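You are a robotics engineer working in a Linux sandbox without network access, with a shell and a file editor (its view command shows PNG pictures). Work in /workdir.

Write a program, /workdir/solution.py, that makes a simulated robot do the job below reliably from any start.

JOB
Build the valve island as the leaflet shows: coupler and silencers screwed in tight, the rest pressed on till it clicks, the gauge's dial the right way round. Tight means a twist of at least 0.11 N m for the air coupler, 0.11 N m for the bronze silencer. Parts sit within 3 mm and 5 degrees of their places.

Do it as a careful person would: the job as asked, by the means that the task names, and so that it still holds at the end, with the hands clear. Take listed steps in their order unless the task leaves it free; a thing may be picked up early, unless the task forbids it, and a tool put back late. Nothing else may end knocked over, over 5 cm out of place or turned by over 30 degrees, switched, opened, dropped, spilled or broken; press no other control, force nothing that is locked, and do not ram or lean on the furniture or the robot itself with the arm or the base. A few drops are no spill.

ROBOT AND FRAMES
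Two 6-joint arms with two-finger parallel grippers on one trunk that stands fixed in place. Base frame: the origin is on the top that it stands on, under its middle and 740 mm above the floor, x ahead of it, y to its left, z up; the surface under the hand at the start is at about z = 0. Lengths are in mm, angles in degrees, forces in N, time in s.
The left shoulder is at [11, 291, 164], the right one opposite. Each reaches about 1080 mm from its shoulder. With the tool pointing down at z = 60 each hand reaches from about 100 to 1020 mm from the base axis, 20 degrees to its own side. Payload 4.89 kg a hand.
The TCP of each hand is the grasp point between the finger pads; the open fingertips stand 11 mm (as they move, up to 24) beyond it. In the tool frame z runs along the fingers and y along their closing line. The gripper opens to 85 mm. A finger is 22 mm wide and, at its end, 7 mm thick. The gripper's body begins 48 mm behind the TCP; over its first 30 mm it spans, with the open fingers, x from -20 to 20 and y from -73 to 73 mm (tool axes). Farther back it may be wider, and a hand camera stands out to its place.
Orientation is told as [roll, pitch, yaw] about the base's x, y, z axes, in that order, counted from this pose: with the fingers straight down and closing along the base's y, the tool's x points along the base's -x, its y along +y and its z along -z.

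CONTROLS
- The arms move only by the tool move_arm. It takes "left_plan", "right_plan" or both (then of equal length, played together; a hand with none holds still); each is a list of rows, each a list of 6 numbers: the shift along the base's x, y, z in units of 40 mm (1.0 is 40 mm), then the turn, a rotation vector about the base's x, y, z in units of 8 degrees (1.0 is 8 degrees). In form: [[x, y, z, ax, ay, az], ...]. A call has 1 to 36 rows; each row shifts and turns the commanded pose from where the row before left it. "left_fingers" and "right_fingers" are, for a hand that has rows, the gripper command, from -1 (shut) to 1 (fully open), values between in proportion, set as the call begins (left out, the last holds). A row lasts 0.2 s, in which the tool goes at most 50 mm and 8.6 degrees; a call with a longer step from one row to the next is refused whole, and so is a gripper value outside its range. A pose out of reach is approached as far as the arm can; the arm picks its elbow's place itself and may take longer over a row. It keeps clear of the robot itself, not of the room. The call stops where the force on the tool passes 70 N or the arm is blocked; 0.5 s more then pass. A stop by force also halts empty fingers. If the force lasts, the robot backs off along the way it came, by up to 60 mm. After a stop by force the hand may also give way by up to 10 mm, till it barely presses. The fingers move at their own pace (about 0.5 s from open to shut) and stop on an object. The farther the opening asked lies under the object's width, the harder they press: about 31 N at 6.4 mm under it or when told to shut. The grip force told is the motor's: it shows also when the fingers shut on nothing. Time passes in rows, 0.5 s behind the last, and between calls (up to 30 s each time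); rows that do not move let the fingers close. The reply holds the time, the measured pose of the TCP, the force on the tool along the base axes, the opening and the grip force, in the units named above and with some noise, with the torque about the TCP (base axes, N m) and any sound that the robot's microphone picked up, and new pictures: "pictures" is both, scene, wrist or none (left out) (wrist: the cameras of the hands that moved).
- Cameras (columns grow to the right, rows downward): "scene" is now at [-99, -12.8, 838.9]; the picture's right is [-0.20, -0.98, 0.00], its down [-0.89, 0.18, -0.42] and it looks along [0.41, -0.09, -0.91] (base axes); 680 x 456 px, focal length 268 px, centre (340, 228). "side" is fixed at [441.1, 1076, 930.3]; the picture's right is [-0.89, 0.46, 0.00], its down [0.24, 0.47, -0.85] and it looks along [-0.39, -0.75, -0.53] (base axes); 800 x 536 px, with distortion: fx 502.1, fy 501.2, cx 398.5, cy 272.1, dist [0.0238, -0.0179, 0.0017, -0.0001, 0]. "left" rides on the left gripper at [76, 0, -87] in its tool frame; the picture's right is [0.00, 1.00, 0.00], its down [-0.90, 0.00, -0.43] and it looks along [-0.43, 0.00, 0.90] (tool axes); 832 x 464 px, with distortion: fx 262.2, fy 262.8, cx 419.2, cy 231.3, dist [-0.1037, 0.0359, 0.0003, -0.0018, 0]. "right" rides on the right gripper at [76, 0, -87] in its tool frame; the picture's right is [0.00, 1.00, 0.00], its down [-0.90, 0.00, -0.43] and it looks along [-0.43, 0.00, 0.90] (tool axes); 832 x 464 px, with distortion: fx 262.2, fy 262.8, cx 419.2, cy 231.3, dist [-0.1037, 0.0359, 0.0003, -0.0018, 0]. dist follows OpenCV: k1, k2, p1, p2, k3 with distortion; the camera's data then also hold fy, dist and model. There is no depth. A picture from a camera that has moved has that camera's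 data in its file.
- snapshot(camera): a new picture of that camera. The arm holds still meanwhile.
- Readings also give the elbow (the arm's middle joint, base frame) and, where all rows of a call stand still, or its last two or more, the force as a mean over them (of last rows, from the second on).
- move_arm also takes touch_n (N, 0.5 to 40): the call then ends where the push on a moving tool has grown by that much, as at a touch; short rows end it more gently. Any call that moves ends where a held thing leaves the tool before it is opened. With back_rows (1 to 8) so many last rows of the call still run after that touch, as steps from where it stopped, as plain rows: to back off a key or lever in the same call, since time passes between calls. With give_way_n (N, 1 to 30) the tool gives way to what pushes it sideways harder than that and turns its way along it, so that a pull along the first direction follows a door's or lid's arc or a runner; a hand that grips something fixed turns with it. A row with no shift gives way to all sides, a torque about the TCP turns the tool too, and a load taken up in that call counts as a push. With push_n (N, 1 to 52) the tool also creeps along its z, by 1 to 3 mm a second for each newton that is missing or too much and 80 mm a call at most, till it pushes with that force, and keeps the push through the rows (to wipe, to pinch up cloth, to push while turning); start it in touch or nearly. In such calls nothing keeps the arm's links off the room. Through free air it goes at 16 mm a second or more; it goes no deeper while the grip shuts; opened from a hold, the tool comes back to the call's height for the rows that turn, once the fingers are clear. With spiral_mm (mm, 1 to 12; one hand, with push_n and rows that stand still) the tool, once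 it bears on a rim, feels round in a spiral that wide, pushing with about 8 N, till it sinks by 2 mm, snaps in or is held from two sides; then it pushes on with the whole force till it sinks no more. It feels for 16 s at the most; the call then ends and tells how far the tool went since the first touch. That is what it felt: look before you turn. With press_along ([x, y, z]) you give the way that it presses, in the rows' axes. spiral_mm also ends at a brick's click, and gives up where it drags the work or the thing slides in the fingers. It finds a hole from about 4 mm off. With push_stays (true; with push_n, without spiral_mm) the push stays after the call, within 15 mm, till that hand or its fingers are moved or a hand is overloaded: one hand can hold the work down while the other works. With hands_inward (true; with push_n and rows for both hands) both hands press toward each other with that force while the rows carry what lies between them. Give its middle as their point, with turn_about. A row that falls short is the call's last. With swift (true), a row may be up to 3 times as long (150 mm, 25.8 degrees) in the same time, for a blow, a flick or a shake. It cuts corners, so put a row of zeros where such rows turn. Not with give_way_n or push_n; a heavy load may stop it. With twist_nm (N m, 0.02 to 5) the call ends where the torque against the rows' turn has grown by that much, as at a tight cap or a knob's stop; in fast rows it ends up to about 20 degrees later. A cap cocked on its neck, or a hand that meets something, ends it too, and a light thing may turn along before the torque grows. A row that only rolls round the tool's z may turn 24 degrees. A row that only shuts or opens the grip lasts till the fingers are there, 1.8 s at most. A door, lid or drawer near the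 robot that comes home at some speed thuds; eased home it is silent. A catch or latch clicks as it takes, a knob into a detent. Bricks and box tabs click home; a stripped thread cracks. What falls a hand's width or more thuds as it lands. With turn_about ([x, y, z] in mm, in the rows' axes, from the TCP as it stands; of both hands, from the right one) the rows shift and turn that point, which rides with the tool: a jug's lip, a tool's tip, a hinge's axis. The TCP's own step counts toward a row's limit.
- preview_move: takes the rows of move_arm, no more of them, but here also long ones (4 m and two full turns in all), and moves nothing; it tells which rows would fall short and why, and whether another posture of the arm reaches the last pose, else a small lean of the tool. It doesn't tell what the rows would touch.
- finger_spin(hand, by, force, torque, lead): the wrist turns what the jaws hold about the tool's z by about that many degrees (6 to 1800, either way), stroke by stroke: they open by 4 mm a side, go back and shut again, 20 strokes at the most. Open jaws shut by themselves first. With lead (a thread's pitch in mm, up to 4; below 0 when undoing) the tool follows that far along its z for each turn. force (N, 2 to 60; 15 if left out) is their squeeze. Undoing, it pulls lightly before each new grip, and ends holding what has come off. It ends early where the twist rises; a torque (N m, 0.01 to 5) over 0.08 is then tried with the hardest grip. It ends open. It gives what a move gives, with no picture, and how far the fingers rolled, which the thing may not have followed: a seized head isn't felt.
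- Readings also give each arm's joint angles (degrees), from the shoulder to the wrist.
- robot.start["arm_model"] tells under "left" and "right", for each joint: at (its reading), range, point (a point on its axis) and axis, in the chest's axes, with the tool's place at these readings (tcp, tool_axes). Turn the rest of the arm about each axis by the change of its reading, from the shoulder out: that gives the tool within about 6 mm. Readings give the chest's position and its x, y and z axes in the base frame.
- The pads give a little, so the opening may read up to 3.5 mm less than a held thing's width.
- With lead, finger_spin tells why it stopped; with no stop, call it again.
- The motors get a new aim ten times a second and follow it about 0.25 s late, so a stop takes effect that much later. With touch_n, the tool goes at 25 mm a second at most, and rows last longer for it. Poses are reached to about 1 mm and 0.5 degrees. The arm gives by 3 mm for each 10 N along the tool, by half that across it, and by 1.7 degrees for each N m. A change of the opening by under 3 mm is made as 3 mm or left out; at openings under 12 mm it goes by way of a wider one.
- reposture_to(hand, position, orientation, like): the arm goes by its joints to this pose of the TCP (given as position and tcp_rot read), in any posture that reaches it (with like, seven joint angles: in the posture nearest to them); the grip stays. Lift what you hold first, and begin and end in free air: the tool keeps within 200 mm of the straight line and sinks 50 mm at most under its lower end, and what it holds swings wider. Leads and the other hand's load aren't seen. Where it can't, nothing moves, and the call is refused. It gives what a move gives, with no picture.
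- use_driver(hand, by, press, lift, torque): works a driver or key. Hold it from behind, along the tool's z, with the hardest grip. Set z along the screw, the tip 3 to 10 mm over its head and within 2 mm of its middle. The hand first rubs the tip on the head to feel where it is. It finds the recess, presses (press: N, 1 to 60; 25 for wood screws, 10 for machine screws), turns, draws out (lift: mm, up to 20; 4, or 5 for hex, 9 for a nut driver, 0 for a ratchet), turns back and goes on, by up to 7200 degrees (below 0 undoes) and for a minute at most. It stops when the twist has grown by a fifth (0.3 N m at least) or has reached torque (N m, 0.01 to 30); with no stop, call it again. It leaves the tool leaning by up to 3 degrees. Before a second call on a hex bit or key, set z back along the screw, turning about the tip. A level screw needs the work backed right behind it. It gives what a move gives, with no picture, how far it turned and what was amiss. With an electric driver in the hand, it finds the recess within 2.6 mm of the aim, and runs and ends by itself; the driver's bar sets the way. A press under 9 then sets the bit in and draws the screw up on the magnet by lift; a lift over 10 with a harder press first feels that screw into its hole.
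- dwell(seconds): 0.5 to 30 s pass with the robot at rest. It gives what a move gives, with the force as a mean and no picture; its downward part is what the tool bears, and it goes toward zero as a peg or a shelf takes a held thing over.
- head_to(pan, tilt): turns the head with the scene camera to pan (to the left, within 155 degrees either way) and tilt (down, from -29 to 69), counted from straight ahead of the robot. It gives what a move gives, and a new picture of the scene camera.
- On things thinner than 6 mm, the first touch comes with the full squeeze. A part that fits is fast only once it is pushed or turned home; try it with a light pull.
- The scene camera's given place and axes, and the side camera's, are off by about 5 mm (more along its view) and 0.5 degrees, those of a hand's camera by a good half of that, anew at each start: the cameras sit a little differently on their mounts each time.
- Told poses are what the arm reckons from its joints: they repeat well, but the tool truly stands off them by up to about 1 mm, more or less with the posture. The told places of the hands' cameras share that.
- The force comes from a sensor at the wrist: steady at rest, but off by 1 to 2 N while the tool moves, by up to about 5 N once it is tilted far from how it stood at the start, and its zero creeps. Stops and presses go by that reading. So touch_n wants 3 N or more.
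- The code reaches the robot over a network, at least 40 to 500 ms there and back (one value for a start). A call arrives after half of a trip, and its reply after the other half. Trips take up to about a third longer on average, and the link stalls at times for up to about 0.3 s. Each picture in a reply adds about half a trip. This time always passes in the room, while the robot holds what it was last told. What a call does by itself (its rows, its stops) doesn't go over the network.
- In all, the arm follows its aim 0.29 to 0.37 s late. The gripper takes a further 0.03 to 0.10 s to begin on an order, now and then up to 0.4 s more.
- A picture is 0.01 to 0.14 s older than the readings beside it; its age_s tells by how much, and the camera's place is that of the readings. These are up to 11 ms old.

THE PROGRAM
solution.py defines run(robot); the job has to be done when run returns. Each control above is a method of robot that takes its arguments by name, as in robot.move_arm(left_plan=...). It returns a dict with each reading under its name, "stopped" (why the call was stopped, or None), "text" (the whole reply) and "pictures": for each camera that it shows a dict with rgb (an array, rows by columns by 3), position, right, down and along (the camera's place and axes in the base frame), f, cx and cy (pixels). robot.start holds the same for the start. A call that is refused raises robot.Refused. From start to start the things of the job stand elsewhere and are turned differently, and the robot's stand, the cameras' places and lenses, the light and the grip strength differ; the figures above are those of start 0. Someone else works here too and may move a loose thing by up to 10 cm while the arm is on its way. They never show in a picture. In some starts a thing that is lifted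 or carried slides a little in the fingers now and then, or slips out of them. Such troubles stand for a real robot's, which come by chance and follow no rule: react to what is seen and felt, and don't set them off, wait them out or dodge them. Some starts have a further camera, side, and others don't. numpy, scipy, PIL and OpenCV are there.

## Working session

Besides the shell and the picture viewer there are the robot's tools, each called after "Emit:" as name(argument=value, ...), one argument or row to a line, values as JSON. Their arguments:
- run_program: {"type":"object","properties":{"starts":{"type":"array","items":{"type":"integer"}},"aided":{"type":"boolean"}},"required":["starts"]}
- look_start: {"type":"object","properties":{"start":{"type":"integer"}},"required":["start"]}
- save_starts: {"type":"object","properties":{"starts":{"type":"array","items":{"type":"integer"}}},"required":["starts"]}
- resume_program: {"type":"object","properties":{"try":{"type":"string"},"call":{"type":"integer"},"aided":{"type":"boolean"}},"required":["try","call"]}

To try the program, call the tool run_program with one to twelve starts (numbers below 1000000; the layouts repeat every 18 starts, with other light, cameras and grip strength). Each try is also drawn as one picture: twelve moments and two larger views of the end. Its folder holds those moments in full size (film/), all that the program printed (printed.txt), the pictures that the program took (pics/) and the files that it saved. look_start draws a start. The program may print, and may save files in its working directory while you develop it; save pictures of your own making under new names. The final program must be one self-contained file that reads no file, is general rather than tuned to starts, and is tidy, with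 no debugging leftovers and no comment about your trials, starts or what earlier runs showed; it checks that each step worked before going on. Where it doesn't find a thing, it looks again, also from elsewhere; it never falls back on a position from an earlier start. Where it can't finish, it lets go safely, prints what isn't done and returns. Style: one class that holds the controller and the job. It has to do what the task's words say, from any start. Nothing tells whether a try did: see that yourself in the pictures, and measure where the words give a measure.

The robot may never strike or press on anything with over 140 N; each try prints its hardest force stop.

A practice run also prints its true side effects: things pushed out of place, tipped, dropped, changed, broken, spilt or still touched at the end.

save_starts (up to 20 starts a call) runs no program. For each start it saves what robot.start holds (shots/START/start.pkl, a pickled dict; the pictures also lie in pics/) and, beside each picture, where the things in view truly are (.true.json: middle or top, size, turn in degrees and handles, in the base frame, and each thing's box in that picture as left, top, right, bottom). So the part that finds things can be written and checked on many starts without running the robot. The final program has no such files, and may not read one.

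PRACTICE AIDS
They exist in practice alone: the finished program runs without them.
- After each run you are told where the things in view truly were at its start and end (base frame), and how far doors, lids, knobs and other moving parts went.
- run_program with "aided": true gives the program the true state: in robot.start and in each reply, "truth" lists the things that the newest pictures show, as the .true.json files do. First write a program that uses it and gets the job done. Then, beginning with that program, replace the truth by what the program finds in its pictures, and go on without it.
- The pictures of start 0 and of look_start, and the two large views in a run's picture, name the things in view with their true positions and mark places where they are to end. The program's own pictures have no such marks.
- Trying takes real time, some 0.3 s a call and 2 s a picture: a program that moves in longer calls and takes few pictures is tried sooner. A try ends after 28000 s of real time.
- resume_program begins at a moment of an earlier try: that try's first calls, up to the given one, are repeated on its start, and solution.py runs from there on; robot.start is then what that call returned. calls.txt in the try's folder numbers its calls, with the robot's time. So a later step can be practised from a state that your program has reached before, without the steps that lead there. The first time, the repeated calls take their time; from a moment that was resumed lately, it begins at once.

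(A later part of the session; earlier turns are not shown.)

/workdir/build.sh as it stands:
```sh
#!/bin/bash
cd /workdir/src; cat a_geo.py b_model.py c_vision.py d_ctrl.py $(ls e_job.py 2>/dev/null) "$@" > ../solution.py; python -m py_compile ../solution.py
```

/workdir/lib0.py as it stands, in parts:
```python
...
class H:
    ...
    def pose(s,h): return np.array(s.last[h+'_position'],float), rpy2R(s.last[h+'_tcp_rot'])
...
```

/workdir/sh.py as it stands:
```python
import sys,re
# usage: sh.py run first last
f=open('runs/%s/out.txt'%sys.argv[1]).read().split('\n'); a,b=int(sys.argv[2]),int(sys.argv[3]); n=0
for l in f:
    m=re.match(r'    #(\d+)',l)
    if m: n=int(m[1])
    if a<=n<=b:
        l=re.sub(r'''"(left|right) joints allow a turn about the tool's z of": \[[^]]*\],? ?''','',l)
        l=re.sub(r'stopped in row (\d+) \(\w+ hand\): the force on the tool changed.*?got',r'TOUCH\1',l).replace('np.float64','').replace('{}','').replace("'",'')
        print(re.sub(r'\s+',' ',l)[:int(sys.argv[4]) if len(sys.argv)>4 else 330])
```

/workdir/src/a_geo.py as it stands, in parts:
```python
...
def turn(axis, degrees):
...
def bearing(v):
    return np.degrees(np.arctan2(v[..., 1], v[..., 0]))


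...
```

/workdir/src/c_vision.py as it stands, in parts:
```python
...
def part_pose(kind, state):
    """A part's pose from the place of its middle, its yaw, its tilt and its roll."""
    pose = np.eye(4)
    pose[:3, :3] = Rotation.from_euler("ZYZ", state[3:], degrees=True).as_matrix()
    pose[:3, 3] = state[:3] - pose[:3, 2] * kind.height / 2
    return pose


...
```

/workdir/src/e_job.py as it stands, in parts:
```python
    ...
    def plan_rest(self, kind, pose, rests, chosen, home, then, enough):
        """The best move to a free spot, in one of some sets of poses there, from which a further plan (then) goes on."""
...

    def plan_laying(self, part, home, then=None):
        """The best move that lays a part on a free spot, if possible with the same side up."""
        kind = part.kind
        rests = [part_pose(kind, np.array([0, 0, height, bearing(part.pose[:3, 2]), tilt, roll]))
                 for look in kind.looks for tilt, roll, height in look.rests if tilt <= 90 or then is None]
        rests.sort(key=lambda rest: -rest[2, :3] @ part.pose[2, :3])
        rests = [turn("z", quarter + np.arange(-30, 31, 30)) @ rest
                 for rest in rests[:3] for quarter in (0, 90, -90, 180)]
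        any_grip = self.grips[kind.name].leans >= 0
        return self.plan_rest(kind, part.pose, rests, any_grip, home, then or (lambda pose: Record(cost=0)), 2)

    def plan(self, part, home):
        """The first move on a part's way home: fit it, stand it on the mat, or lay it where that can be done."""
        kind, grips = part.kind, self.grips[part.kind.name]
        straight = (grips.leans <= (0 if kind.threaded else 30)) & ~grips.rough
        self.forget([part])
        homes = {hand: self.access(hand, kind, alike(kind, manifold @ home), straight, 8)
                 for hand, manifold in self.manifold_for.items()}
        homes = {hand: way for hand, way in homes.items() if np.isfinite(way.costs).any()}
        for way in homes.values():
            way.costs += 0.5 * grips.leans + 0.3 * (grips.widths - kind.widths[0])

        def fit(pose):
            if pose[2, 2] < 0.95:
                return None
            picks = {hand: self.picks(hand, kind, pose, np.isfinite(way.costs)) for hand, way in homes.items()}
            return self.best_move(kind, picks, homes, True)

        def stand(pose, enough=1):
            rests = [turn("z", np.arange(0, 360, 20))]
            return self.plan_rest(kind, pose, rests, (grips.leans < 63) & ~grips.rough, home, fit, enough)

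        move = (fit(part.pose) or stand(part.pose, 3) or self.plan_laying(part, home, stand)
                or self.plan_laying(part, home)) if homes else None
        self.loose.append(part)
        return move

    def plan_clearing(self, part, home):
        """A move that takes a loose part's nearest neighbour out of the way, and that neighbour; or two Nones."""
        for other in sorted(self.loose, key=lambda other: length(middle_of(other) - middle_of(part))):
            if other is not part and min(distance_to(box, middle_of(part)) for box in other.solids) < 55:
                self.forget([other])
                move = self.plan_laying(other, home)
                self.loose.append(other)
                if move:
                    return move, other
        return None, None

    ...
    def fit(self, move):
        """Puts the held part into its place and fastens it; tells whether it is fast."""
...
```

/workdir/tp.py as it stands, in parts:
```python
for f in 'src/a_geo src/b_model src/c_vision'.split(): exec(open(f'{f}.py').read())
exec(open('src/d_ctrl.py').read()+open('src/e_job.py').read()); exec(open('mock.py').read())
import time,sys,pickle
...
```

```bash
cd /workdir; python - <<'E'
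p='src/e_job.py'; s=open(p).read()
a=s.index("    def plan_laying("); b=s.index("    def plan(self")
s=s[:a]+'''    def plan_laying(self, kind, pose, home, then, most_tilt=180, enough=1):
        """The best move that lays a part on a free spot, if possible with the same side up."""
        rests = [part_pose(kind, np.array([0, 0, height, bearing(pose[:3, 2]), tilt, roll]))
                 for look in kind.looks for tilt, roll, height in look.rests if tilt <= most_tilt]
        rests.sort(key=lambda rest: -rest[2, :3] @ pose[2, :3])
        rests = [turn("z", quarter + np.arange(-30, 31, 30)) @ rest
                 for rest in rests[:3] for quarter in (0, 90, -90, 180)]
        return self.plan_rest(kind, pose, rests, self.grips[kind.name].leans >= 0, home, then, enough)

'''+s[b:]
s=s.replace('''        move = (fit(part.pose) or stand(part.pose, 3) or self.plan_laying(part, home, stand)
                or self.plan_laying(part, home)) if homes else None
''','''        def lay(pose, enough=1):
            return self.plan_laying(kind, pose, home, stand, 90, enough)

        move = (fit(part.pose) or stand(part.pose, 3) or lay(part.pose, 2)
                or self.plan_laying(kind, part.pose, home, lay)) if homes else None
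''')
s=s.replace("self.plan_laying(other, home)","self.plan_laying(other.kind, other.pose, home, lambda pose: Record(cost=0), enough=2)")
open(p,'w').write(s)
E
(timeout 280 python tf.py 3 40 "[3,4,5,6,7]" 1 > o1.txt 2>&1 & timeout 280 python tf.py 5 40 "[3,4,5,6,7]" 1 > o2.txt 2>&1; wait); cat o1.txt o2.txt | wc -l; cat o1.txt o2.txt | grep -E "DARE|NOPLAN|CLEAR|t162\)|Err" | cut -c1-130; ./build.sh x_log.py
```

```text
80
L11 orange valve [   4. -105.   56.] t162/180: DARE r3>3(t162) r19>52(t90) r45>45(t0) r0>0(t0) cpu 2
L7 green valve [-29.  74.  56.] t162/180: l4>4(t162) l27>45(t90) r52>38(t0) l0>0(t0) cpu 2
L6 orange valve [91. 87. 20.] t162/180: r25>25(t162) r19>52(t90) r45>45(t0) r0>0(t0) cpu 4
L1 green valve [-131.  228.   20.] t162/180: CLEAR r19>52(t90) r30>60(t0) r0>0(t0) cpu 2
L7 blue valve [94. 53. 20.] t162/180: r3>3(t162) r19>52(t90) l45>45(t0) l0>0(t0) cpu 3
L0 blue valve [-146.  136.   20.] t162/180: l3>3(t162) l12>60(t90) r52>38(t0) l0>0(t0) cpu 4
L7 green valve [-141.  172.   20.] t162/180: l18>18(t162) r19>53(t90) l45>45(t0) l0>0(t0) cpu 2
L7 blue valve [  19. -217.   40.] t162/180: l10>10(t162) l19>52(t90) r45>45(t0) r15>15(t0) cpu 2
L11 blue valve [-104. -114.   20.] t162/180: r25>25(t162) r19>52(t90) r45>45(t0) r0>0(t0) cpu 2
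L6 green valve [  -5. -302.   40.] t162/180: CLEAR r42>30(t90) r45>45(t0) r0>0(t0) cpu 2
L6 green valve [ -18. -285.   40.] t162/180: CLEAR r34>37(t90) l45>45(t0) l0>0(t0) cpu 4
L6 blue valve [-134.  137.   20.] t162/180: l10>10(t162) l12>60(t90) r45>45(t0) r0>0(t0) cpu 3
L7 green valve [-140.   91.   20.] t162/180: l4>4(t162) l19>52(t90) r45>45(t0) l0>0(t0) cpu 2
```

Emit:
run_program(
  starts=[1,11,5,6],
  aided=true,
)

```text
start 1: the program ran to its end; ended at 2076 s after 691 calls; force stops 0; side effects: none; picture: runs/016_start1/film.png
truly, at the start (base frame, mm): air coupler middle [454.0, -247.0, 11.0], turned 26.0 degrees; bronze silencer middle [408.0, -283.0, 10.0], turned 31.0 degrees; bronze silencer middle [367.0, -350.0, 10.0], turned -99.0 degrees; orange solenoid valve middle [369.0, 395.0, 12.0], turned -152.0 degrees; blue solenoid valve middle [129.0, 235.0, 12.0], turned 108.0 degrees; green solenoid valve middle [225.0, 293.0, 12.0], turned -143.0 degrees; blue solenoid valve middle [427.0, 276.0, 12.0], turned 5.0 degrees; green solenoid valve middle [509.0, 352.0, 12.0], turned -7.0 degrees; push-in fitting middle [431.0, -79.0, 8.0], turned 69.0 degrees; push-in fitting middle [158.0, -266.0, 8.0], turned -175.0 degrees; push-in fitting middle [440.0, -145.0, 8.0], turned 31.0 degrees; push-in fitting middle [173.0, -20.0, 8.0], turned -84.0 degrees; push-in fitting middle [215.0, 66.0, 8.0], turned 118.0 degrees; pressure gauge middle [203.0, -425.0, 19.0], turned -23.0 degrees; leaflet middle [610.0, -16.0, 133.0], turned -92.0 degrees; leaflet middle [599.0, 740.0, 133.0], turned -90.0 degrees
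truly, at the end (base frame, mm): air coupler middle [276.0, 158.0, 53.0], turned 163.0 degrees; bronze silencer middle [523.0, -296.0, 21.0], turned 104.0 degrees; bronze silencer middle [278.0, -138.0, 50.0], turned 103.0 degrees; orange solenoid valve middle [369.0, 395.0, 12.0], turned -152.0 degrees; blue solenoid valve middle [129.0, 235.0, 12.0], turned 108.0 degrees; green solenoid valve middle [225.0, 293.0, 12.0], turned -143.0 degrees; blue solenoid valve middle [427.0, 276.0, 12.0], turned 5.0 degrees; green solenoid valve middle [509.0, 352.0, 12.0], turned -7.0 degrees; push-in fitting middle [431.0, -79.0, 8.0], turned 69.0 degrees; push-in fitting middle [158.0, -266.0, 8.0], turned -175.0 degrees; push-in fitting middle [440.0, -145.0, 8.0], turned 31.0 degrees; push-in fitting middle [173.0, -20.0, 8.0], turned -84.0 degrees; push-in fitting middle [215.0, 66.0, 8.0], turned 118.0 degrees; pressure gauge middle [203.0, -425.0, 19.0], turned -23.0 degrees

start 11: the program ran to its end; ended at 1710 s after 631 calls; force stops 0; side effects: none; picture: runs/016_start11/film.png
truly, at the start (base frame, mm): air coupler middle [371.0, -702.0, 11.0], turned -21.0 degrees; bronze silencer middle [365.0, -749.0, 10.0], turned -1.0 degrees; bronze silencer middle [338.0, -841.0, 10.0], turned -57.0 degrees; orange solenoid valve middle [201.0, -184.0, 12.0], turned 163.0 degrees; blue solenoid valve middle [26.0, -218.0, 12.0], turned -9.0 degrees; green solenoid valve middle [74.0, -108.0, 12.0], turned -127.0 degrees; blue solenoid valve middle [298.0, -148.0, 26.0], turned -72.0 degrees; green solenoid valve middle [385.0, -250.0, 12.0], turned 155.0 degrees; push-in fitting middle [450.0, -714.0, 8.0], turned -83.0 degrees; push-in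 fitting middle [314.0, -900.0, 8.0], turned 139.0 degrees; push-in fitting middle [371.0, -354.0, 8.0], turned -18.0 degrees; push-in fitting middle [423.0, -846.0, 8.0], turned -79.0 degrees; pressure gauge middle [250.0, -767.0, 28.0], turned -90.0 degrees; leaflet middle [552.0, -427.0, 133.0], turned -91.0 degrees; thumb nut middle [260.0, 202.0, 151.0], turned -90.0 degrees; burnt punch middle [230.0, 55.0, 35.0], turned 90.0 degrees
truly, at the end (base frame, mm): air coupler middle [226.0, -292.0, 53.0], turned -46.0 degrees; bronze silencer middle [228.0, -588.0, 50.0], turned 4.0 degrees; bronze silencer middle [210.0, -888.0, 21.0], turned 111.0 degrees; orange solenoid valve middle [201.0, -184.0, 12.0], turned 163.0 degrees; blue solenoid valve middle [26.0, -218.0, 12.0], turned -9.0 degrees; green solenoid valve middle [74.0, -108.0, 12.0], turned -127.0 degrees; blue solenoid valve middle [298.0, -148.0, 26.0], turned -72.0 degrees; green solenoid valve middle [385.0, -250.0, 12.0], turned 155.0 degrees; push-in fitting middle [450.0, -714.0, 8.0], turned -83.0 degrees; push-in fitting middle [314.0, -900.0, 8.0], turned 139.0 degrees; push-in fitting middle [103.0, -564.0, 8.0], turned 137.0 degrees; push-in fitting middle [371.0, -354.0, 8.0], turned -18.0 degrees; push-in fitting middle [423.0, -846.0, 8.0], turned -79.0 degrees; pressure gauge middle [250.0, -767.0, 28.0], turned -90.0 degrees

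start 5: the program ran to its end; ended at 900 s after 377 calls; force stops 0; side effects: none; picture: runs/016_start5/film.png
truly, at the start (base frame, mm): air coupler middle [326.0, -175.0, 11.0], turned -87.0 degrees; bronze silencer middle [362.0, -270.0, 34.0], turned 90.0 degrees; bronze silencer middle [369.0, -356.0, 10.0], turned -79.0 degrees; orange solenoid valve middle [278.0, 258.0, 12.0], turned -175.0 degrees; blue solenoid valve middle [106.0, 208.0, 12.0], turned 165.0 degrees; green solenoid valve middle [411.0, 436.0, 12.0], turned -53.0 degrees; blue solenoid valve middle [417.0, 211.0, 12.0], turned 0.0 degrees; green solenoid valve middle [458.0, 322.0, 12.0], turned -42.0 degrees; push-in fitting middle [416.0, -261.0, 8.0], turned 76.0 degrees; push-in fitting middle [431.0, -141.0, 8.0], turned -145.0 degrees; push-in fitting middle [161.0, -14.0, 8.0], turned 30.0 degrees; push-in fitting middle [390.0, 117.0, 9.0], turned -3.0 degrees; push-in fitting middle [235.0, 4.0, 11.0], turned -127.0 degrees; pressure gauge middle [268.0, -431.0, 19.0], turned -87.0 degrees; leaflet middle [600.0, 11.0, 133.0], turned -87.0 degrees; burnt punch middle [280.0, 505.0, 35.0], turned 90.0 degrees
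truly, at the end (base frame, mm): air coupler middle [131.0, -119.0, 11.0], turned 145.0 degrees; bronze silencer middle [362.0, -270.0, 34.0], turned 90.0 degrees; bronze silencer middle [369.0, -356.0, 10.0], turned -79.0 degrees; orange solenoid valve middle [278.0, 258.0, 12.0], turned -175.0 degrees; blue solenoid valve middle [106.0, 208.0, 12.0], turned 165.0 degrees; green solenoid valve middle [411.0, 436.0, 12.0], turned -53.0 degrees; blue solenoid valve middle [417.0, 211.0, 12.0], turned 0.0 degrees; green solenoid valve middle [458.0, 322.0, 12.0], turned -42.0 degrees; push-in fitting middle [416.0, -261.0, 8.0], turned 76.0 degrees; push-in fitting middle [431.0, -141.0, 8.0], turned -145.0 degrees; push-in fitting middle [161.0, -14.0, 8.0], turned 30.0 degrees; push-in fitting middle [390.0, 117.0, 9.0], turned -3.0 degrees; push-in fitting middle [235.0, 4.0, 11.0], turned -127.0 degrees; pressure gauge middle [268.0, -431.0, 19.0], turned -87.0 degrees

start 6: the program ran to its end; ended at 1765 s after 646 calls; force stops 0; side effects: none; picture: runs/016_start6/film.png
truly, at the start (base frame, mm): air coupler middle [369.0, -270.0, 11.0], turned 112.0 degrees; bronze silencer middle [389.0, -339.0, 10.0], turned -121.0 degrees; bronze silencer middle [300.0, -460.0, 10.0], turned -136.0 degrees; orange solenoid valve middle [312.0, 329.0, 12.0], turned -33.0 degrees; blue solenoid valve middle [193.0, 210.0, 12.0], turned 14.0 degrees; green solenoid valve middle [165.0, 312.0, 12.0], turned -140.0 degrees; blue solenoid valve middle [302.0, 176.0, 26.0], turned -72.0 degrees; green solenoid valve middle [392.0, 123.0, 12.0], turned 146.0 degrees; push-in fitting middle [491.0, -370.0, 8.0], turned -79.0 degrees; push-in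 fitting middle [115.0, -36.0, 8.0], turned -59.0 degrees; push-in fitting middle [61.0, -106.0, 8.0], turned 129.0 degrees; push-in fitting middle [392.0, -126.0, 8.0], turned -59.0 degrees; pressure gauge middle [250.0, -367.0, 28.0], turned -90.0 degrees; leaflet middle [573.0, -26.0, 133.0], turned -89.0 degrees
truly, at the end (base frame, mm): air coupler middle [226.0, 108.0, 53.0], turned -47.0 degrees; bronze silencer middle [228.0, -188.0, 50.0], turned -50.0 degrees; bronze silencer middle [414.0, -453.0, 21.0], turned -115.0 degrees; orange solenoid valve middle [312.0, 329.0, 12.0], turned -33.0 degrees; blue solenoid valve middle [193.0, 210.0, 12.0], turned 14.0 degrees; green solenoid valve middle [165.0, 312.0, 12.0], turned -140.0 degrees; blue solenoid valve middle [302.0, 176.0, 26.0], turned -72.0 degrees; green solenoid valve middle [392.0, 123.0, 12.0], turned 146.0 degrees; push-in fitting middle [491.0, -370.0, 8.0], turned -79.0 degrees; push-in fitting middle [115.0, -36.0, 8.0], turned -59.0 degrees; push-in fitting middle [248.0, -487.0, 8.0], turned 93.0 degrees; push-in fitting middle [61.0, -106.0, 8.0], turned 129.0 degrees; push-in fitting middle [392.0, -126.0, 8.0], turned -59.0 degrees; pressure gauge middle [250.0, -367.0, 28.0], turned -90.0 degrees
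```

```bash
cd /workdir; rm -rf runs/016*/pics; grep -v '^    ' runs/016_start6/out.txt | cut -c1-170 | sed -n 5,50p
```

```text
118 survey = <orange valve [313.6 328.7  12. ] t90 y-93 L0.63> <blue valve [194.1 209.9  12. ] t90 y-72 L0.65> <blue valve [302.3 175.9  25.5] t0 y19 L0.51> <green valve 
118 > do_step coupler [-34. 148.  30.]
118 plan = [coupler right w22 gap37 cost66 pick[ 370.1 -270.8   30.8] lean30 place[ 404.1 -190.8   23.9] lean60 grip[19.8  0.  24.1] ] (cpu 0.6, #62)
118 > inspect [ 369.5 -271.    11. ] right
134 inspect = <silencer [ 389.4 -339.1   10. ] t90 y-63 L0.88> <coupler [ 370.4 -270.3   11. ] t90 y148 L0.80> (cpu 0.6, #66)
134 plan = [coupler right w22 gap37 cost72 pick[ 370.9 -270.1   30.8] lean30 place[ 404.1 -269.8   23.9] lean60 grip[19.8  0.  24.1] ] (cpu 0.6, #66)
146 pick = True (cpu 0.0, #70)
157 put_down = True (cpu 0.1, #75)
157 plan = [coupler right w22 gap37 cost7 pick[ 400.7 -250.3   36.5] lean0 place[226.7 107.7  66.5] lean0 grip[ 0.   0.  36.8] FINAL] (cpu 0.2, #75)
157 > inspect [ 400.7 -250.3   23.2] right
165 inspect = <silencer [ 389.6 -339.4   10. ] t90 y-56 L0.86> <coupler [ 400.4 -249.    23.5] t0 y0 L0.68> (cpu 0.5, #79)
165 plan = [coupler right w22 gap37 cost5 pick[ 400.4 -249.    36.8] lean0 place[226.7 107.7  66.5] lean0 grip[ 0.   0.  36.8] FINAL] (cpu 0.2, #79)
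173 pick = True (cpu 0.0, #83)
262 fit = True (cpu 0.1, #90)
262 do_step = True (cpu 2.8, #90)
262 > do_step silencer [ -32. -148.   29.]
262 plan = [silencer left w20 gap35 cost63 pick[ 378.5 -332.4   26.8] lean45 place[ 397.7 -313.8   34. ] lean45 grip[16.8  0.  34.2] ] (cpu 0.5, #90)
262 > inspect [ 389.6 -339.4   10. ] left
279 inspect = <silencer [ 300.8 -459.7   10. ] t90 y-117 L0.76> <silencer [ 389.  -338.8   10. ] t90 y-63 L0.85> (cpu 0.6, #95)
279 plan = [silencer left w20 gap35 cost49 pick[ 377.6 -332.    26.8] lean45 place[ 397.7 -313.8   34. ] lean45 grip[16.8  0.  34.2] ] (cpu 0.6, #95)
292 pick = True (cpu 0.0, #100)
304 put_down = True (cpu 0.1, #105)
304 plan = [silencer left w20 gap35 cost6 pick[ 400.6 -330.3   36.6] lean0 place[ 228.9 -188.1   65.9] lean0 grip[ 0.   0.  36.8] FINAL] (cpu 0.2, #105)
304 > inspect [ 400.6 -330.3   20.7] left
313 inspect = <silencer [ 400.9 -331.5   21. ] t0 y0 L0.86> (cpu 0.4, #109)
313 plan = [silencer left w20 gap35 cost5 pick[ 400.9 -331.5   36.8] lean0 place[ 228.9 -188.1   65.9] lean0 grip[ 0.   0.  36.8] FINAL] (cpu 0.1, #109)
321 pick = True (cpu 0.0, #113)
421 fit = True (cpu 0.1, #121)
421 do_step = True (cpu 2.5, #121)
421 > do_step silencer [  34. -148.   29.]
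421 plan = [silencer right w20 gap35 cost95 pick[ 299.6 -458.3   29.1] lean8 place[ 361.2 -488.6   28.9] lean8 grip[19.1  0.  22.8] ] (cpu 1.1, #121)
421 > inspect [ 300.8 -459.7   10. ] right
439 inspect = <silencer [ 299.6 -459.    10. ] t90 y104 L0.77> <fitting [ 247.9 -487.4    8. ] t90 y72 L0.67> (cpu 0.6, #126)
439 plan = [silencer right w20 gap35 cost48 pick[ 309.1 -468.3   26.8] lean45 place[ 403.5 -433.8   34. ] lean45 grip[16.8  0.  34.2] ] (cpu 0.3, #126)
450 pick = True (cpu 0.0, #130)
461 put_down = True (cpu 0.1, #135)
461 plan = [silencer right w20 gap35 cost6 pick[ 400.6 -450.3   36.6] lean0 place[ 294.7 -188.3   65.6] lean0 grip[ 0.   0.  36.8] FINAL] (cpu 0.1, #135)
461 > inspect [ 400.6 -450.3   20.7] right
469 inspect = <silencer [ 401.2 -451.9   21. ] t0 y0 L0.80> (cpu 0.4, #139)
469 plan = [silencer right w20 gap35 cost5 pick[ 401.2 -451.9   36.8] lean0 place[ 294.7 -188.3   65.6] lean0 grip[ 0.   0.  36.8] FINAL] (cpu 0.1, #139)
477 pick = True (cpu 0.0, #143)
502 fit = False (cpu 0.0, #148)
512 put_down = True (cpu 0.0, #153)
512 > inspect [ 294.5 -188.3    0. ]
518 inspect = <fitting [ 392.7 -125.6    8. ] t90 y-79 L0.81> (cpu 0.5, #157)
518 recover = None (cpu 0.6, #157)
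```

```bash
cd /workdir; grep -v '^    ' runs/016_start5/out.txt | cut -c1-150 | sed -n 5,40p
```

```text
140 survey = <orange valve [277.6 258.   12. ] t90 y100 L0.50> <blue valve [416.8 210.2  12. ] t90 y-86 L0.63> <blue valve [105.9 207.   12. ] t90 y79
140 > do_step coupler [-34. 148.  30.]
140 plan = [coupler left w48 gap63 cost111 pick[ 326.9 -180.6   30.8] lean15 place[ 130.2 -120.7   31.5] lean0 grip[20.5  0.  23.5] ] (cpu 2.0, #59)
140 > inspect [ 326.5 -175.3   11. ] left
162 inspect = <silencer [ 370.2 -280.6   21. ] t0 y0 L0.99> <coupler [ 326.9 -174.8   11. ] t90 y147 L0.87> (cpu 1.1, #63)
162 plan = [coupler left w48 gap63 cost97 pick[ 327.4 -180.1   30.8] lean15 place[ 130.2 -120.7   31.5] lean0 grip[20.5  0.  23.5] ] (cpu 2.0, #63)
177 pick = True (cpu 0.0, #68)
189 put_down = True (cpu 0.0, #73)
189 plan = [coupler left w22 gap37 cost45 pick[ 128.8 -123.6   27.7] lean37 place[ 143.  -109.9   26.7] lean52 grip[16.7  0.  26.8] ] (cpu 0.4, #73)
189 > inspect [ 130.2 -120.7   11. ] left
198 inspect = <fitting [160.4 -13.6   8. ] t90 y-27 L0.66> <coupler [ 127.  -119.4   11. ] t90 y0 L0.77> (cpu 0.6, #77)
198 plan = [coupler left w22 gap37 cost47 pick[ 125.5 -122.3   27.7] lean37 place[ 143.  -131.4   26.7] lean52 grip[16.7  0.  26.8] ] (cpu 0.4, #77)
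215 pick = False (cpu 0.0, #82)
215 > inspect [ 125.6 -122.5    0. ]
221 inspect = <fitting [160.8 -14.    8. ] t90 y-45 L0.75> <fitting [235.7   4.9   8. ] t90 y-51 L0.50> <coupler [ 127.7 -119.9   11. ] t90 y-90 L0.82
221 recover = None (cpu 0.6, #86)
221 plan = [coupler left w22 gap37 cost44 pick[ 126.2 -122.8   27.7] lean38 place[ 138.6 -135.2   26.7] lean52 grip[16.7  0.  26.8] ] (cpu 0.4, #86)
221 > inspect [ 127.7 -119.9   11. ] left
230 inspect = <fitting [160.8 -13.5   8. ] t90 y-45 L0.74> <coupler [ 127.2 -119.4   11. ] t90 y0 L0.77> (cpu 0.5, #90)
230 plan = [coupler left w22 gap37 cost45 pick[ 125.7 -122.3   27.7] lean38 place[ 138.6 -135.2   26.7] lean52 grip[16.7  0.  26.8] ] (cpu 0.4, #90)
246 pick = False (cpu 0.0, #95)
246 > inspect [ 125.4 -122.2    0. ]
253 inspect = <fitting [161.  -13.7   8. ] t90 y-14 L0.78> <coupler [ 127. -119.   11.] t90 y14 L0.78> (cpu 0.5, #99)
253 recover = None (cpu 0.5, #99)
253 plan = [coupler left w22 gap37 cost42 pick[ 125.4 -121.9   27.7] lean37 place[ 143.  -109.9   26.7] lean52 grip[16.7  0.  26.8] ] (cpu 0.4, #99)
253 > inspect [ 127. -119.   11.] left
262 inspect = <fitting [160.6 -13.7   8. ] t90 y-18 L0.68> <coupler [ 126.9 -119.4   11. ] t90 y0 L0.77> (cpu 0.5, #103)
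262 plan = [coupler left w22 gap37 cost46 pick[ 125.4 -122.2   27.7] lean38 place[ 138.6 -135.2   26.7] lean52 grip[16.7  0.  26.8] ] (cpu 0.4, #103)
280 pick = False (cpu 0.0, #108)
280 > inspect [ 125.4 -122.2    0. ]
287 inspect = <fitting [161.  -13.8   8. ] t90 y-27 L0.78> <coupler [ 127.2 -119.4   11. ] t90 y0 L0.80> (cpu 0.5, #112)
287 recover = None (cpu 0.5, #112)
287 plan = [coupler left w22 gap37 cost45 pick[ 125.7 -122.3   27.7] lean38 place[ 143.  -109.9   26.7] lean52 grip[16.7  0.  26.8] ] (cpu 0.4, #112)
287 > inspect [ 127.2 -119.4   11. ] left
296 inspect = <fitting [160.4 -13.8   8. ] t90 y-27 L0.69> <coupler [ 126.9 -119.6   11. ] t90 y18 L0.77> (cpu 0.5, #116)
296 plan = [coupler left w22 gap37 cost46 pick[ 125.4 -122.5   27.7] lean38 place[ 138.6 -135.2   26.7] lean52 grip[16.7  0.  26.8] ] (cpu 0.4, #116)
```

```bash
cd /workdir; python sh.py 016_start6 84 90 300; python sh.py 016_start6 115 121 300;  python sh.py 016_start6 144 148 400; python sh.py 016_start5 78 82 300; grep -m3 spiral runs/016_start1/out.txt | cut -c1-300;  grep spiral runs/016_start11/out.txt | sed -n 3,4p | cut -c1-400
```

```text
 #84 176 move r n15 d[-173.3 356.6 29.4] -> p[226.6 107.5 120.9] r[ -0.2 0. -135.1] F[ 0.4 -0.1 -0.3] g24.4 
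 #85 179 move r n2 d[ 0.1 0.2 -37.4] {touch_n: 4} -> p[226.9 107.9 84.1] r[ 0.1 -0.1 -134.9] F[ 0.8 0.1 -0.6] g24.4 
 #86 181 move r n10 d[ -0.2 -0.2 -22.6] {touch_n: 3.5} -> p[226.3 108.3 70.4] r[ 0. -0.1 -134.9] F[ 0.4 -0.5 0.9] g24.4 row 8 (right hand): TOUCH 
 #87 188 move r n3 d[0. 0. 0.] {push_n: 8, spiral_mm: 4} -> p[226.2 108.2 70.3] r[ 0. 0.3 -134.9] F[ 0.5 -0.4 2.2] g24.0 row 3 (right hand): SANK {the right tool went since the first touch: [-0.1, -0.1, -0.1]}
 #88 260 fing r n1 d[0 0 0] {by: 1560, lead: 1.5, torque: 0.2} -> p[225.8 108.1 66.5] r[-0.6 -0.4 74.5] F[ 0.4 0.8 -0.5] g36.0 the twist at the wrist rose to the torque asked for {fingers rolled: 1094.0, strokes: 8}
 #89 261 move r n2 d[0. 0. 0.] {right_fingers: -0.25} -> p[225.8 108.1 66.5] r[-0.6 -0.4 74.5] F[0.2 0.7 0. ] g32.0 
 #90 262 move r n3 d[ 0. 0. 55.] -> p[225.8 108.1 121.4] r[-0.6 -0.4 74.5] F[-0.2 0.8 -0.9] g32.0 
262 fit = True (cpu 0.1, #90)
262 do_step = True (cpu 2.8, #90)
262 > do_step silencer [ -32. -148. 29.]
262 plan = [silencer left w20 gap35 cost63 pick[ 378.5 -332.4 26.8] lean45 place[ 397.7 -313.8 34. ] lean45 grip[16.8 0. 34.2] ] (cpu 0.5, #90)
262 > inspect [ 389.6 -339.4 10. ] left
 #115 325 move l n2 d[ -0.2 -0.5 -37.9] {touch_n: 4} -> p[ 228.6 -188.6 83.1] r[ 0.1 -0.1 -60. ] F[-0.5 0.3 -0.2] g20.4 
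 #116 327 move l n9 d[ 0.3 0.5 -22.2] {touch_n: 3.5} -> p[ 228.4 -187.6 70.3] r[ -0.1 0.1 -60. ] F[-0.7 0.2 0.9] g20.4 row 7 (left hand): TOUCH 
 #117 334 move l n3 d[0. 0. 0.] {push_n: 8, spiral_mm: 4} -> p[ 228.2 -187.3 70.4] r[ -0.2 -0.5 -60.4] F[-0.8 -0.7 2. ] g19.6 row 3 (left hand): SANK {the left tool went since the first touch: [-0.2, 0.3, 0.1]}
 #118 398 fing l n1 d[0 0 0] {by: 1560, lead: 1.5, torque: 0.2} -> p[ 227.7 -187.2 66.5] r[ 0.4 0.4 149.5] F[-1. 0.5 0.1] g28.8 {fingers rolled: 1050.0, strokes: 7}
 #119 418 fing l n1 d[0 0 0] {by: 510.0, lead: 1.5, torque: 0.2} -> p[ 228.1 -187.1 66.4] r[ -0.5 -0.3 -52.1] F[-1.3 -0.4 0.3] g29.2 the twist at the wrist rose to the torque asked for {fingers rolled: 7.0, strokes: 2}
 #120 420 move l n2 d[0. 0. 0.] {left_fingers: -0.29} -> p[ 228.1 -187.1 66.4] r[ -0.5 -0.3 -52.1] F[-1.2 -0.1 0.4] g29.2 
 #121 421 move l n3 d[ 0. 0. 55.] -> p[ 228.1 -186.9 120.8] r[ -0.5 -0.3 -52.1] F[-0.8 0.4 -0.5] g29.2 
421 fit = True (cpu 0.1, #121)
421 do_step = True (cpu 2.5, #121)
421 > do_step silencer [ 34. -148. 29.]
421 plan = [silencer right w20 gap35 cost95 pick[ 299.6 -458.3 29.1] lean8 place[ 361.2 -488.6 28.9] lean8 grip[19.1 0. 22.8] ] (cpu 1.1, #121)
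421 > inspect [ 300.8 -459.7 10. ] right
 #144 480 move r n10 d[-106.2 263.1 29.4] -> p[ 294.7 -188.8 121.3] r[ 0.1 -0.2 44.9] F[ 1.2 -0.5 0.1] g21.2 
 #145 482 move r n2 d[ -0. 0.5 -38.7] {touch_n: 4} -> p[ 294.6 -188.7 82.5] r[ 0.1 -0.2 45.1] F[ 0. 0.8 -0.3] g21.2 
 #146 484 move r n9 d[ 0.1 0.4 -21.9] {touch_n: 3.5} -> p[ 294.9 -188.7 72.9] r[ 0.1 -0.2 45.1] F[0.5 0.4 1.4] g21.2 row 6 (right hand): TOUCH 
 #147 501 move r n3 d[0. 0. 0.] {push_n: 8, spiral_mm: 4} -> p[ 295. -187.9 73.1] r[ 0. 0. 44.8] F[-1.5 -1.3 6.9] g21.2 {the right tool went since the first touch: [0.1, 0.7, -0.1]}
 #148 502 move r n2 d[-0.3 -0.4 47.5] -> p[ 294.5 -188.3 118. ] r[ 0.1 0. 45.3] F[ 0.7 -0.7 -1. ] g21.2 
502 fit = False (cpu 0.0, #148)
 #78 207 move l n34 d[ 34.8 -0.9 -15.7] {left_fingers: -0.13} -> p[ 126.2 -121.7 82.1] r[ 0.2 -37.7 61.9] F[-1.2 -0.5 -1.4] g36.7 
 #79 210 move l n3 d[ -0.7 -0.6 -54.4] {touch_n: 6} -> p[ 125.4 -122.7 28.2] r[ 0. -37.2 62. ] F[-0.5 -1.1 -0.7] g36.7 
 #80 212 move l n2 d[0. 0. 0.] {left_fingers: -1.0} -> p[ 125.4 -122.8 28.2] r[ 0. -37.2 62. ] F[-0.2 -0.9 -0.7] g24.5 
 #81 213 move l n2 d[0. 0. 0.] {left_fingers: -0.13} -> p[ 125.4 -122.8 28.2] r[ 0. -37.2 62. ] F[-0.5 -1.2 -1.1] g37.1 
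 #82 215 move l n3 d[ 0. 0. 55.] -> p[ 125.7 -122.7 82.9] r[ -0.1 -37.2 62. ] F[-0.7 -1.2 -1.8] g37.1 
215 pick = False (cpu 0.0, #82)
215 > inspect [ 125.6 -122.5 0. ]
    #83 210 move r n3 d[0. 0. 0.] {'push_n': 8, 'spiral_mm': 4} -> p[275.7 157.9  69.6] r[ -0.1   0.2 165.1] F[-0.3  0.7  0.6] g21.2 row 3 (right hand): SANK {'the right tool went since the first touch': [0.0, 0.0, -0.1]}
    #163 470 move r n3 d[0. 0. 0.] {'push_n': 8, 'spiral_mm': 4} -> p[ 278.5 -138.3   72.1] r[0.3 0.4 0.1] F[0.  1.  0.3] g19.2 row 3 (right hand): SANK {'the right tool went since the first touch': [0.2, -0.2, 0.0]}
    #192 649 move r n3 d[0. 0. 0.] {'push_n': 8, 'spiral_mm': 4} -> p[ 343.6 -138.1   72.4] r[ 0.2 -0.2 -0.6] F[-3.1 -1.3  8.6] g21.6  {'the right tool went since the first touch': [-0.1, 0.3, -0.4]}
    #170 538 move r n3 d[0. 0. 0.] {'push_n': 8, 'spiral_mm': 4} -> p[ 293.4 -587.3   72.4] r[ 0.   0.  44.6] F[-3.5  0.4  8.2] g21.2  {'the right tool went since the first touch': [-0.7, 0.7, -0.1]}
    #193 596 move r n3 d[0. 0. 0.] {'push_n': 8, 'spiral_mm': 4} -> p[ 293.5 -588.2   73.5] r[   0.5    0.  -150.2] F[-0.8 -3.2  8.2] g21.6  {'the right tool went since the first touch': [-0.3, 0.2, -0.2]}
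```

```bash
cd /workdir; for s in 0 7 1; do echo == $s; grep -E "spiral_mm': 4|fing " runs/012_start$s/out.txt | head -9 | sed 's/"[a-z]* joints allow[^]]*\]//' | tr -s ' ' | cut -c1-260; done; echo; grep -E "spiral_mm|fing |FINAL" runs/016_start1/out.txt | tr -s ' '| cut -c1-220 | head -24
```

```text
== 0
 #116 350 fing l n1 d[0 0 0] {'by': 1800, 'lead': 1.5, 'torque': 0.2} -> p[276.3 58.8 65.4] r[ -0.2 -0.2 -135.6] F[ 0.6 0. -0.1] g32.5 the twist at the wrist rose to the torque asked for {'fingers rolled': 1021.0, 'strokes': 8}
 #137 398 move l n3 d[0. 0. 0.] {'push_n': 8, 'spiral_mm': 4, 'press_along': [0, 0, -1]} -> p[ 276.9 -237.1 72.4] r[ 0.3 -1. -29.5] F[1.4 0.3 0.8] g19.5 stopped in row 3 (left hand): it sank and bears again, or is held from two sides; the commanded pose is now
 #138 464 fing l n1 d[0 0 0] {'by': 1800, 'lead': 1.5, 'torque': 0.2} -> p[ 278.3 -237.6 68. ] r[ 0.4 0.2 151.1] F[0.4 0.2 0.3] g29.1 {'fingers rolled': 1080.0, 'strokes': 7}
 #139 484 fing l n1 d[0 0 0] {'by': 1800, 'lead': 1.5, 'torque': 0.2} -> p[ 278.3 -237.6 68.1] r[ -0.1 -0.4 -52.9] F[0.4 0.7 0.1] g28.9 the twist at the wrist rose to the torque asked for {'fingers rolled': 12.0, 'strokes': 2}
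 #182 651 fing r n1 d[0 0 0] {'by': 1800, 'lead': 1.5, 'torque': 0.2} -> p[ 343.9 -237.8 68. ] r[0. 0.8 9.4] F[0.3 0.4 0.3] g28.9 the twist at the wrist rose to the torque asked for {'fingers rolled': 1085.0, 'strokes': 8}
 #225 760 move l n3 d[0. 0. 0.] {'push_n': 30, 'spiral_mm': 4, 'press_along': [0, 0, -1]} -> p[330.3 10.1 71.1] r[0. 0.3 0.3] F[0.6 0.2 0.6] g23.9 stopped in row 3 (left hand): it sank and bears again, or is held from two sides; the commanded pose is now the m
 #274 882 move r n3 d[0. 0. 0.] {'push_n': 30, 'spiral_mm': 4, 'press_along': [0, 0, -1]} -> p[329.1 -39.7 66.5] r[-1.2 0.9 90.3] F[ 2.2 0.9 -7.2] g64.0 stopped in row 3 (right hand): it sank and bears again, or is held from two sides; the commanded pose is no
 #276 893 move r n3 d[0. 0. 0.] {'push_n': 42, 'spiral_mm': 4, 'press_along': [0, 0, -1]} -> p[330.1 -39.9 63.1] r[ 1.2 -0.5 90.6] F[0.9 0.5 1.3] g64.0 stopped in row 3 (right hand): it sank and bears again, or is held from two sides; the commanded pose is now
 #319 993 move r n3 d[0. 0. 0.] {'push_n': 30, 'spiral_mm': 4, 'press_along': [0, 0, -1]} -> p[323.7 -89.4 73. ] r[ -0.2 -16.1 -0.2] F[ 0.5 -0.1 1. ] g23.9 stopped in row 3 (right hand): it sank and bears again, or is held from two sides; the commanded pose is
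== 7
 #113 281 fing r n1 d[0 0 0] {'by': 1800, 'lead': 1.5, 'torque': 0.2} -> p[226.4 -92. 65.3] r[ 0.4 -0.3 -1.3] F[-0.3 0.1 0. ] g36.0 the twist at the wrist rose to the torque asked for {'fingers rolled': 1100.0, 'strokes': 8}
 #156 418 fing l n1 d[0 0 0] {'by': 1800, 'lead': 1.5, 'torque': 0.2} -> p[ 227. -388.1 71.5] r[ 0. 0. 45.1] F[-0.2 0. -0.2] g28.8 {'fingers rolled': 270.0, 'strokes': 9}
 #157 484 fing l n1 d[0 0 0] {'by': 1800, 'lead': 1.5, 'torque': 0.2} -> p[ 226.9 -388.2 70.5] r[-0.1 0. 45.9] F[-0.2 0. -0.3] g28.8 {'fingers rolled': 280.0, 'strokes': 9}
 #158 546 fing l n1 d[0 0 0] {'by': 1800, 'lead': 1.5, 'torque': 0.2} -> p[ 227. -388.1 69.2] r[ 0. 0.1 45.9] F[-0.4 0.7 0.1] g28.8 {'fingers rolled': 280.0, 'strokes': 9}
 #159 617 fing l n1 d[0 0 0] {'by': 1800, 'lead': 1.5, 'torque': 0.2} -> p[ 226.9 -388.4 68.2] r[ 0.2 0.1 65.9] F[-0.5 0. -0.3] g28.8 the twist at the wrist rose to the torque asked for {'fingers rolled': 246.0, 'strokes': 10}
 #225 741 move r n3 d[0. 0. 0.] {'push_n': 8, 'spiral_mm': 4, 'press_along': [0, 0, -1]} -> p[ 294. -388.2 71.8] r[ 0.1 -0.5 44.7] F[0.6 0.1 0.1] g19.5 stopped in row 3 (right hand): it sank and bears again, or is held from two sides; the commanded pose is now
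 #226 808 fing r n1 d[0 0 0] {'by': 1800, 'lead': 1.5, 'torque': 0.2} -> p[ 294. -387.6 67.9] r[ 0. 1. -90.] F[0. 0.1 0.5] g28.8 the twist at the wrist rose to the torque asked for {'fingers rolled': 1066.0, 'strokes': 8}
 #270 890 move r n3 d[0. 0. 0.] {'push_n': 30, 'spiral_mm': 4, 'press_along': [0, 0, -1]} -> p[ 279.8 -139.6 74.7] r[-0.1 -0.6 -0.4] F[-0.8 0.3 3. ] g24.0 stopped in row 3 (right hand): it sank and bears again, or is held from two sides; the commanded pose is 
 #375 1071 move r n3 d[0. 0. 0.] {'push_n': 30, 'spiral_mm': 4, 'press_along': [0, 0, -1]} -> p[ 280.1 -190. 65.2] r[ 0.1 -0.7 90.7] F[-0.9 0.3 1. ] g64.0 stopped in row 3 (right hand): it sank and bears again, or is held from two sides; the commanded pose is 
== 1
 #92 277 fing r n1 d[0 0 0] {'by': 1800, 'lead': 1.5, 'torque': 0.2} -> p[276.1 158. 65.6] r[ 0.2 1. 48.2] F[-0.2 0.5 0.1] g36.4 the twist at the wrist rose to the torque asked for {'fingers rolled': 1084.0, 'strokes': 8}
 #132 422 fing r n1 d[0 0 0] {'by': 1800, 'lead': 1.5, 'torque': 0.2} -> p[ 278. -138.3 67.2] r[ -0.4 0.6 -120.1] F[-0.5 -0.2 0. ] g28.8 {'fingers rolled': 1020.0, 'strokes': 7}
 #133 444 fing r n1 d[0 0 0] {'by': 1800, 'lead': 1.5, 'torque': 0.2} -> p[ 277.8 -138.5 67. ] r[ 0.2 -0.2 59.2] F[ 0. 0. -0.3] g29.2 the twist at the wrist rose to the torque asked for {'fingers rolled': 39.0, 'strokes': 2}
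 #200 576 move r n3 d[0. 0. 0.] {'push_n': 8, 'spiral_mm': 4, 'press_along': [0, 0, -1]} -> p[ 343.9 -138.3 72.8] r[ 0.3 0.9 -0.2] F[0.3 0.8 1. ] g19.2 stopped in row 3 (right hand): it sank and bears again, or is held from two sides; the commanded pose is now
 #201 635 fing r n1 d[0 0 0] {'by': 1800, 'lead': 1.5, 'torque': 0.2} -> p[ 344.1 -138.2 71.2] r[ -0.3 0.5 -130.6] F[-0.3 0.3 -0.2] g28.8 {'fingers rolled': 1030.0, 'strokes': 7}
 #202 656 fing r n1 d[0 0 0] {'by': 1800, 'lead': 1.5, 'torque': 0.2} -> p[ 344. -138.2 70.8] r[ 0.2 -0.2 57.7] F[-0.2 -0.1 -0.3] g28.8 the twist at the wrist rose to the torque asked for {'fingers rolled': 39.0, 'strokes': 2}
 #245 747 move r n3 d[0. 0. 0.] {'push_n': 30, 'spiral_mm': 4, 'press_along': [0, 0, -1]} -> p[328.8 110.2 70.8] r[-0.1 -0.6 -0.4] F[-1.2 0. 1.3] g24.0 stopped in row 3 (right hand): it sank and bears again, or is held from two sides; the commanded pose is now
 #290 843 move r n3 d[0. 0. 0.] {'push_n': 30, 'spiral_mm': 4, 'press_along': [0, 0, -1]} -> p[330.1 59.6 65.6] r[ 0. 0. 90.] F[ 0.1 0.8 -0.2] g64.0 stopped in row 3 (right hand): it sank and bears again, or is held from two sides; the commanded pose is now th
 #336 943 move r n3 d[0. 0. 0.] {'push_n': 30, 'spiral_mm': 4, 'press_along': [0, 0, -1]} -> p[330.1 11.2 69.5] r[ -0.3 -1.1 -90.4] F[-1.5 -0.7 2.6] g64.0 stopped in row 3 (right hand): it sank and bears again, or is held from two sides; the commanded pose is 

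177 plan = [coupler right w22 gap37 cost6 pick[ 529.3 -320.3 36.7] lean0 place[275.3 157.6 66.7] lean0 grip[ 0. 0. 36.8] FINAL] (cpu 0.2, #71)
186 plan = [coupler right w22 gap37 cost5 pick[ 528.5 -320.1 36.8] lean0 place[275.3 157.6 66.7] lean0 grip[ 0. 0. 36.8] FINAL] (cpu 0.1, #75)
 #83 210 move r n3 d[0. 0. 0.] {'push_n': 8, 'spiral_mm': 4} -> p[275.7 157.9 69.6] r[ -0.1 0.2 165.1] F[-0.3 0.7 0.6] g21.2 row 3 (right hand): SANK {'the right tool went since the first touch': [0.0, 0.0, -0.1]}
 #84 280 fing r n1 d[0 0 0] {'by': 1560, 'lead': 1.5, 'torque': 0.2} -> p[275.9 157.7 66. ] r[ 0. -0.3 41.1] F[ 0.4 0. -0.2] g32.4 the twist at the wrist rose to the torque asked for {'fingers rolled': 1080.0, 'strokes':
439 plan = [silencer right w20 gap35 cost6 pick[ 329.3 -440.4 36.8] lean0 place[ 277.3 -138.4 65.8] lean0 grip[ 0. 0. 36.8] FINAL] (cpu 0.1, #151)
447 plan = [silencer right w20 gap35 cost5 pick[ 328.8 -441.5 36.8] lean0 place[ 277.3 -138.4 65.8] lean0 grip[ 0. 0. 36.8] FINAL] (cpu 0.1, #155)
 #163 470 move r n3 d[0. 0. 0.] {'push_n': 8, 'spiral_mm': 4} -> p[ 278.5 -138.3 72.1] r[0.3 0.4 0.1] F[0. 1. 0.3] g19.2 row 3 (right hand): SANK {'the right tool went since the first touch': [0.2, -0.2, 0.0]}
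 #164 531 fing r n1 d[0 0 0] {'by': 1560, 'lead': 1.5, 'torque': 0.2} -> p[ 277.9 -137.9 68.4] r[ 0.6 0.3 -120.6] F[-0.5 -0.1 -0.1] g28.8 {'fingers rolled': 1020.0, 'strokes': 7}
 #165 570 fing r n1 d[0 0 0] {'by': 540.0, 'lead': 1.5, 'torque': 0.2} -> p[ 277.2 -138.7 68.3] r[-0.4 -0.2 46.9] F[-0.6 0. -0.2] g28.8 the twist at the wrist rose to the torque asked for {'fingers rolled': 191.0, 'strok
606 plan = [silencer right w20 gap35 cost5 pick[ 529.3 -320.3 36.8] lean0 place[ 343.3 -138.4 65.8] lean0 grip[ 0. 0. 36.8] FINAL] (cpu 0.1, #180)
615 plan = [silencer right w20 gap35 cost5 pick[ 530. -321.5 36.8] lean0 place[ 343.3 -138.4 65.8] lean0 grip[ 0. 0. 36.8] FINAL] (cpu 0.1, #184)
 #192 649 move r n3 d[0. 0. 0.] {'push_n': 8, 'spiral_mm': 4} -> p[ 343.6 -138.1 72.4] r[ 0.2 -0.2 -0.6] F[-3.1 -1.3 8.6] g21.6 {'the right tool went since the first touch': [-0.1, 0.3, -0.4]}
668 plan = [silencer right w20 gap35 cost4 pick[ 530. -321.5 36.8] lean0 place[ 343.3 -138.4 65.8] lean0 grip[ 0. 0. 36.8] FINAL] (cpu 0.2, #202)
677 plan = [silencer right w20 gap35 cost4 pick[ 524.1 -316.9 36.8] lean0 place[ 343.3 -138.4 65.8] lean0 grip[ 0. 0. 36.8] FINAL] (cpu 0.2, #206)
 #215 712 move r n3 d[0. 0. 0.] {'push_n': 8, 'spiral_mm': 4} -> p[ 344.1 -137.9 73.1] r[ 0.2 -0.1 89.8] F[-3.5 2. 8.9] g19.2 {'the right tool went since the first touch': [0.4, 0.3, 0.0]}
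731 plan = [silencer right w20 gap35 cost5 pick[ 524.1 -316.9 36.8] lean0 place[ 343.3 -138.4 65.8] lean0 grip[ 0. 0. 36.8] FINAL] (cpu 0.2, #225)
742 plan = [silencer right w20 gap35 cost5 pick[ 524. -317.1 36.8] lean0 place[ 343.3 -138.4 65.8] lean0 grip[ 0. 0. 36.8] FINAL] (cpu 0.2, #229)
 #237 777 move r n3 d[0. 0. 0.] {'push_n': 8, 'spiral_mm': 4} -> p[ 343.5 -136.9 72.4] r[ -0.3 0. 150.5] F[-1.3 -1.7 8.4] g19.2 {'the right tool went since the first touch': [-0.5, 1.0, -0.8]}
796 plan = [silencer right w20 gap35 cost4 pick[ 524. -317.1 36.8] lean0 place[ 343.3 -138.4 65.8] lean0 grip[ 0. 0. 36.8] FINAL] (cpu 0.2, #247)
807 plan = [silencer right w20 gap35 cost5 pick[ 523.8 -316.2 36.8] lean0 place[ 343.3 -138.4 65.8] lean0 grip[ 0. 0. 36.8] FINAL] (cpu 0.2, #251)
 #260 842 move r n3 d[0. 0. 0.] {'push_n': 8, 'spiral_mm': 4} -> p[ 344.5 -139. 72.4] r[ -0.3 0.2 -179.3] F[0.5 3.2 7. ] g19.2 {'the right tool went since the first touch': [0.6, -0.7, -0.8]}
862 plan = [silencer right w20 gap35 cost4 pick[ 523.8 -316.2 36.8] lean0 place[ 343.3 -138.4 65.8] lean0 grip[ 0. 0. 36.8] FINAL] (cpu 0.2, #270)
872 plan = [silencer right w20 gap35 cost4 pick[ 520.8 -314. 36.8] lean0 place[ 343.3 -138.4 65.8] lean0 grip[ 0. 0. 36.8] FINAL] (cpu 0.1, #274)
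 #282 905 move r n3 d[0. 0. 0.] {'push_n': 8, 'spiral_mm': 4} -> p[ 343.2 -138.3 71.7] r[ 0. -0.3 15.8] F[ 1.8 -1.7 7.6] g19.2 {'the right tool went since the first touch': [-0.4, -0.4, -0.9]}
```

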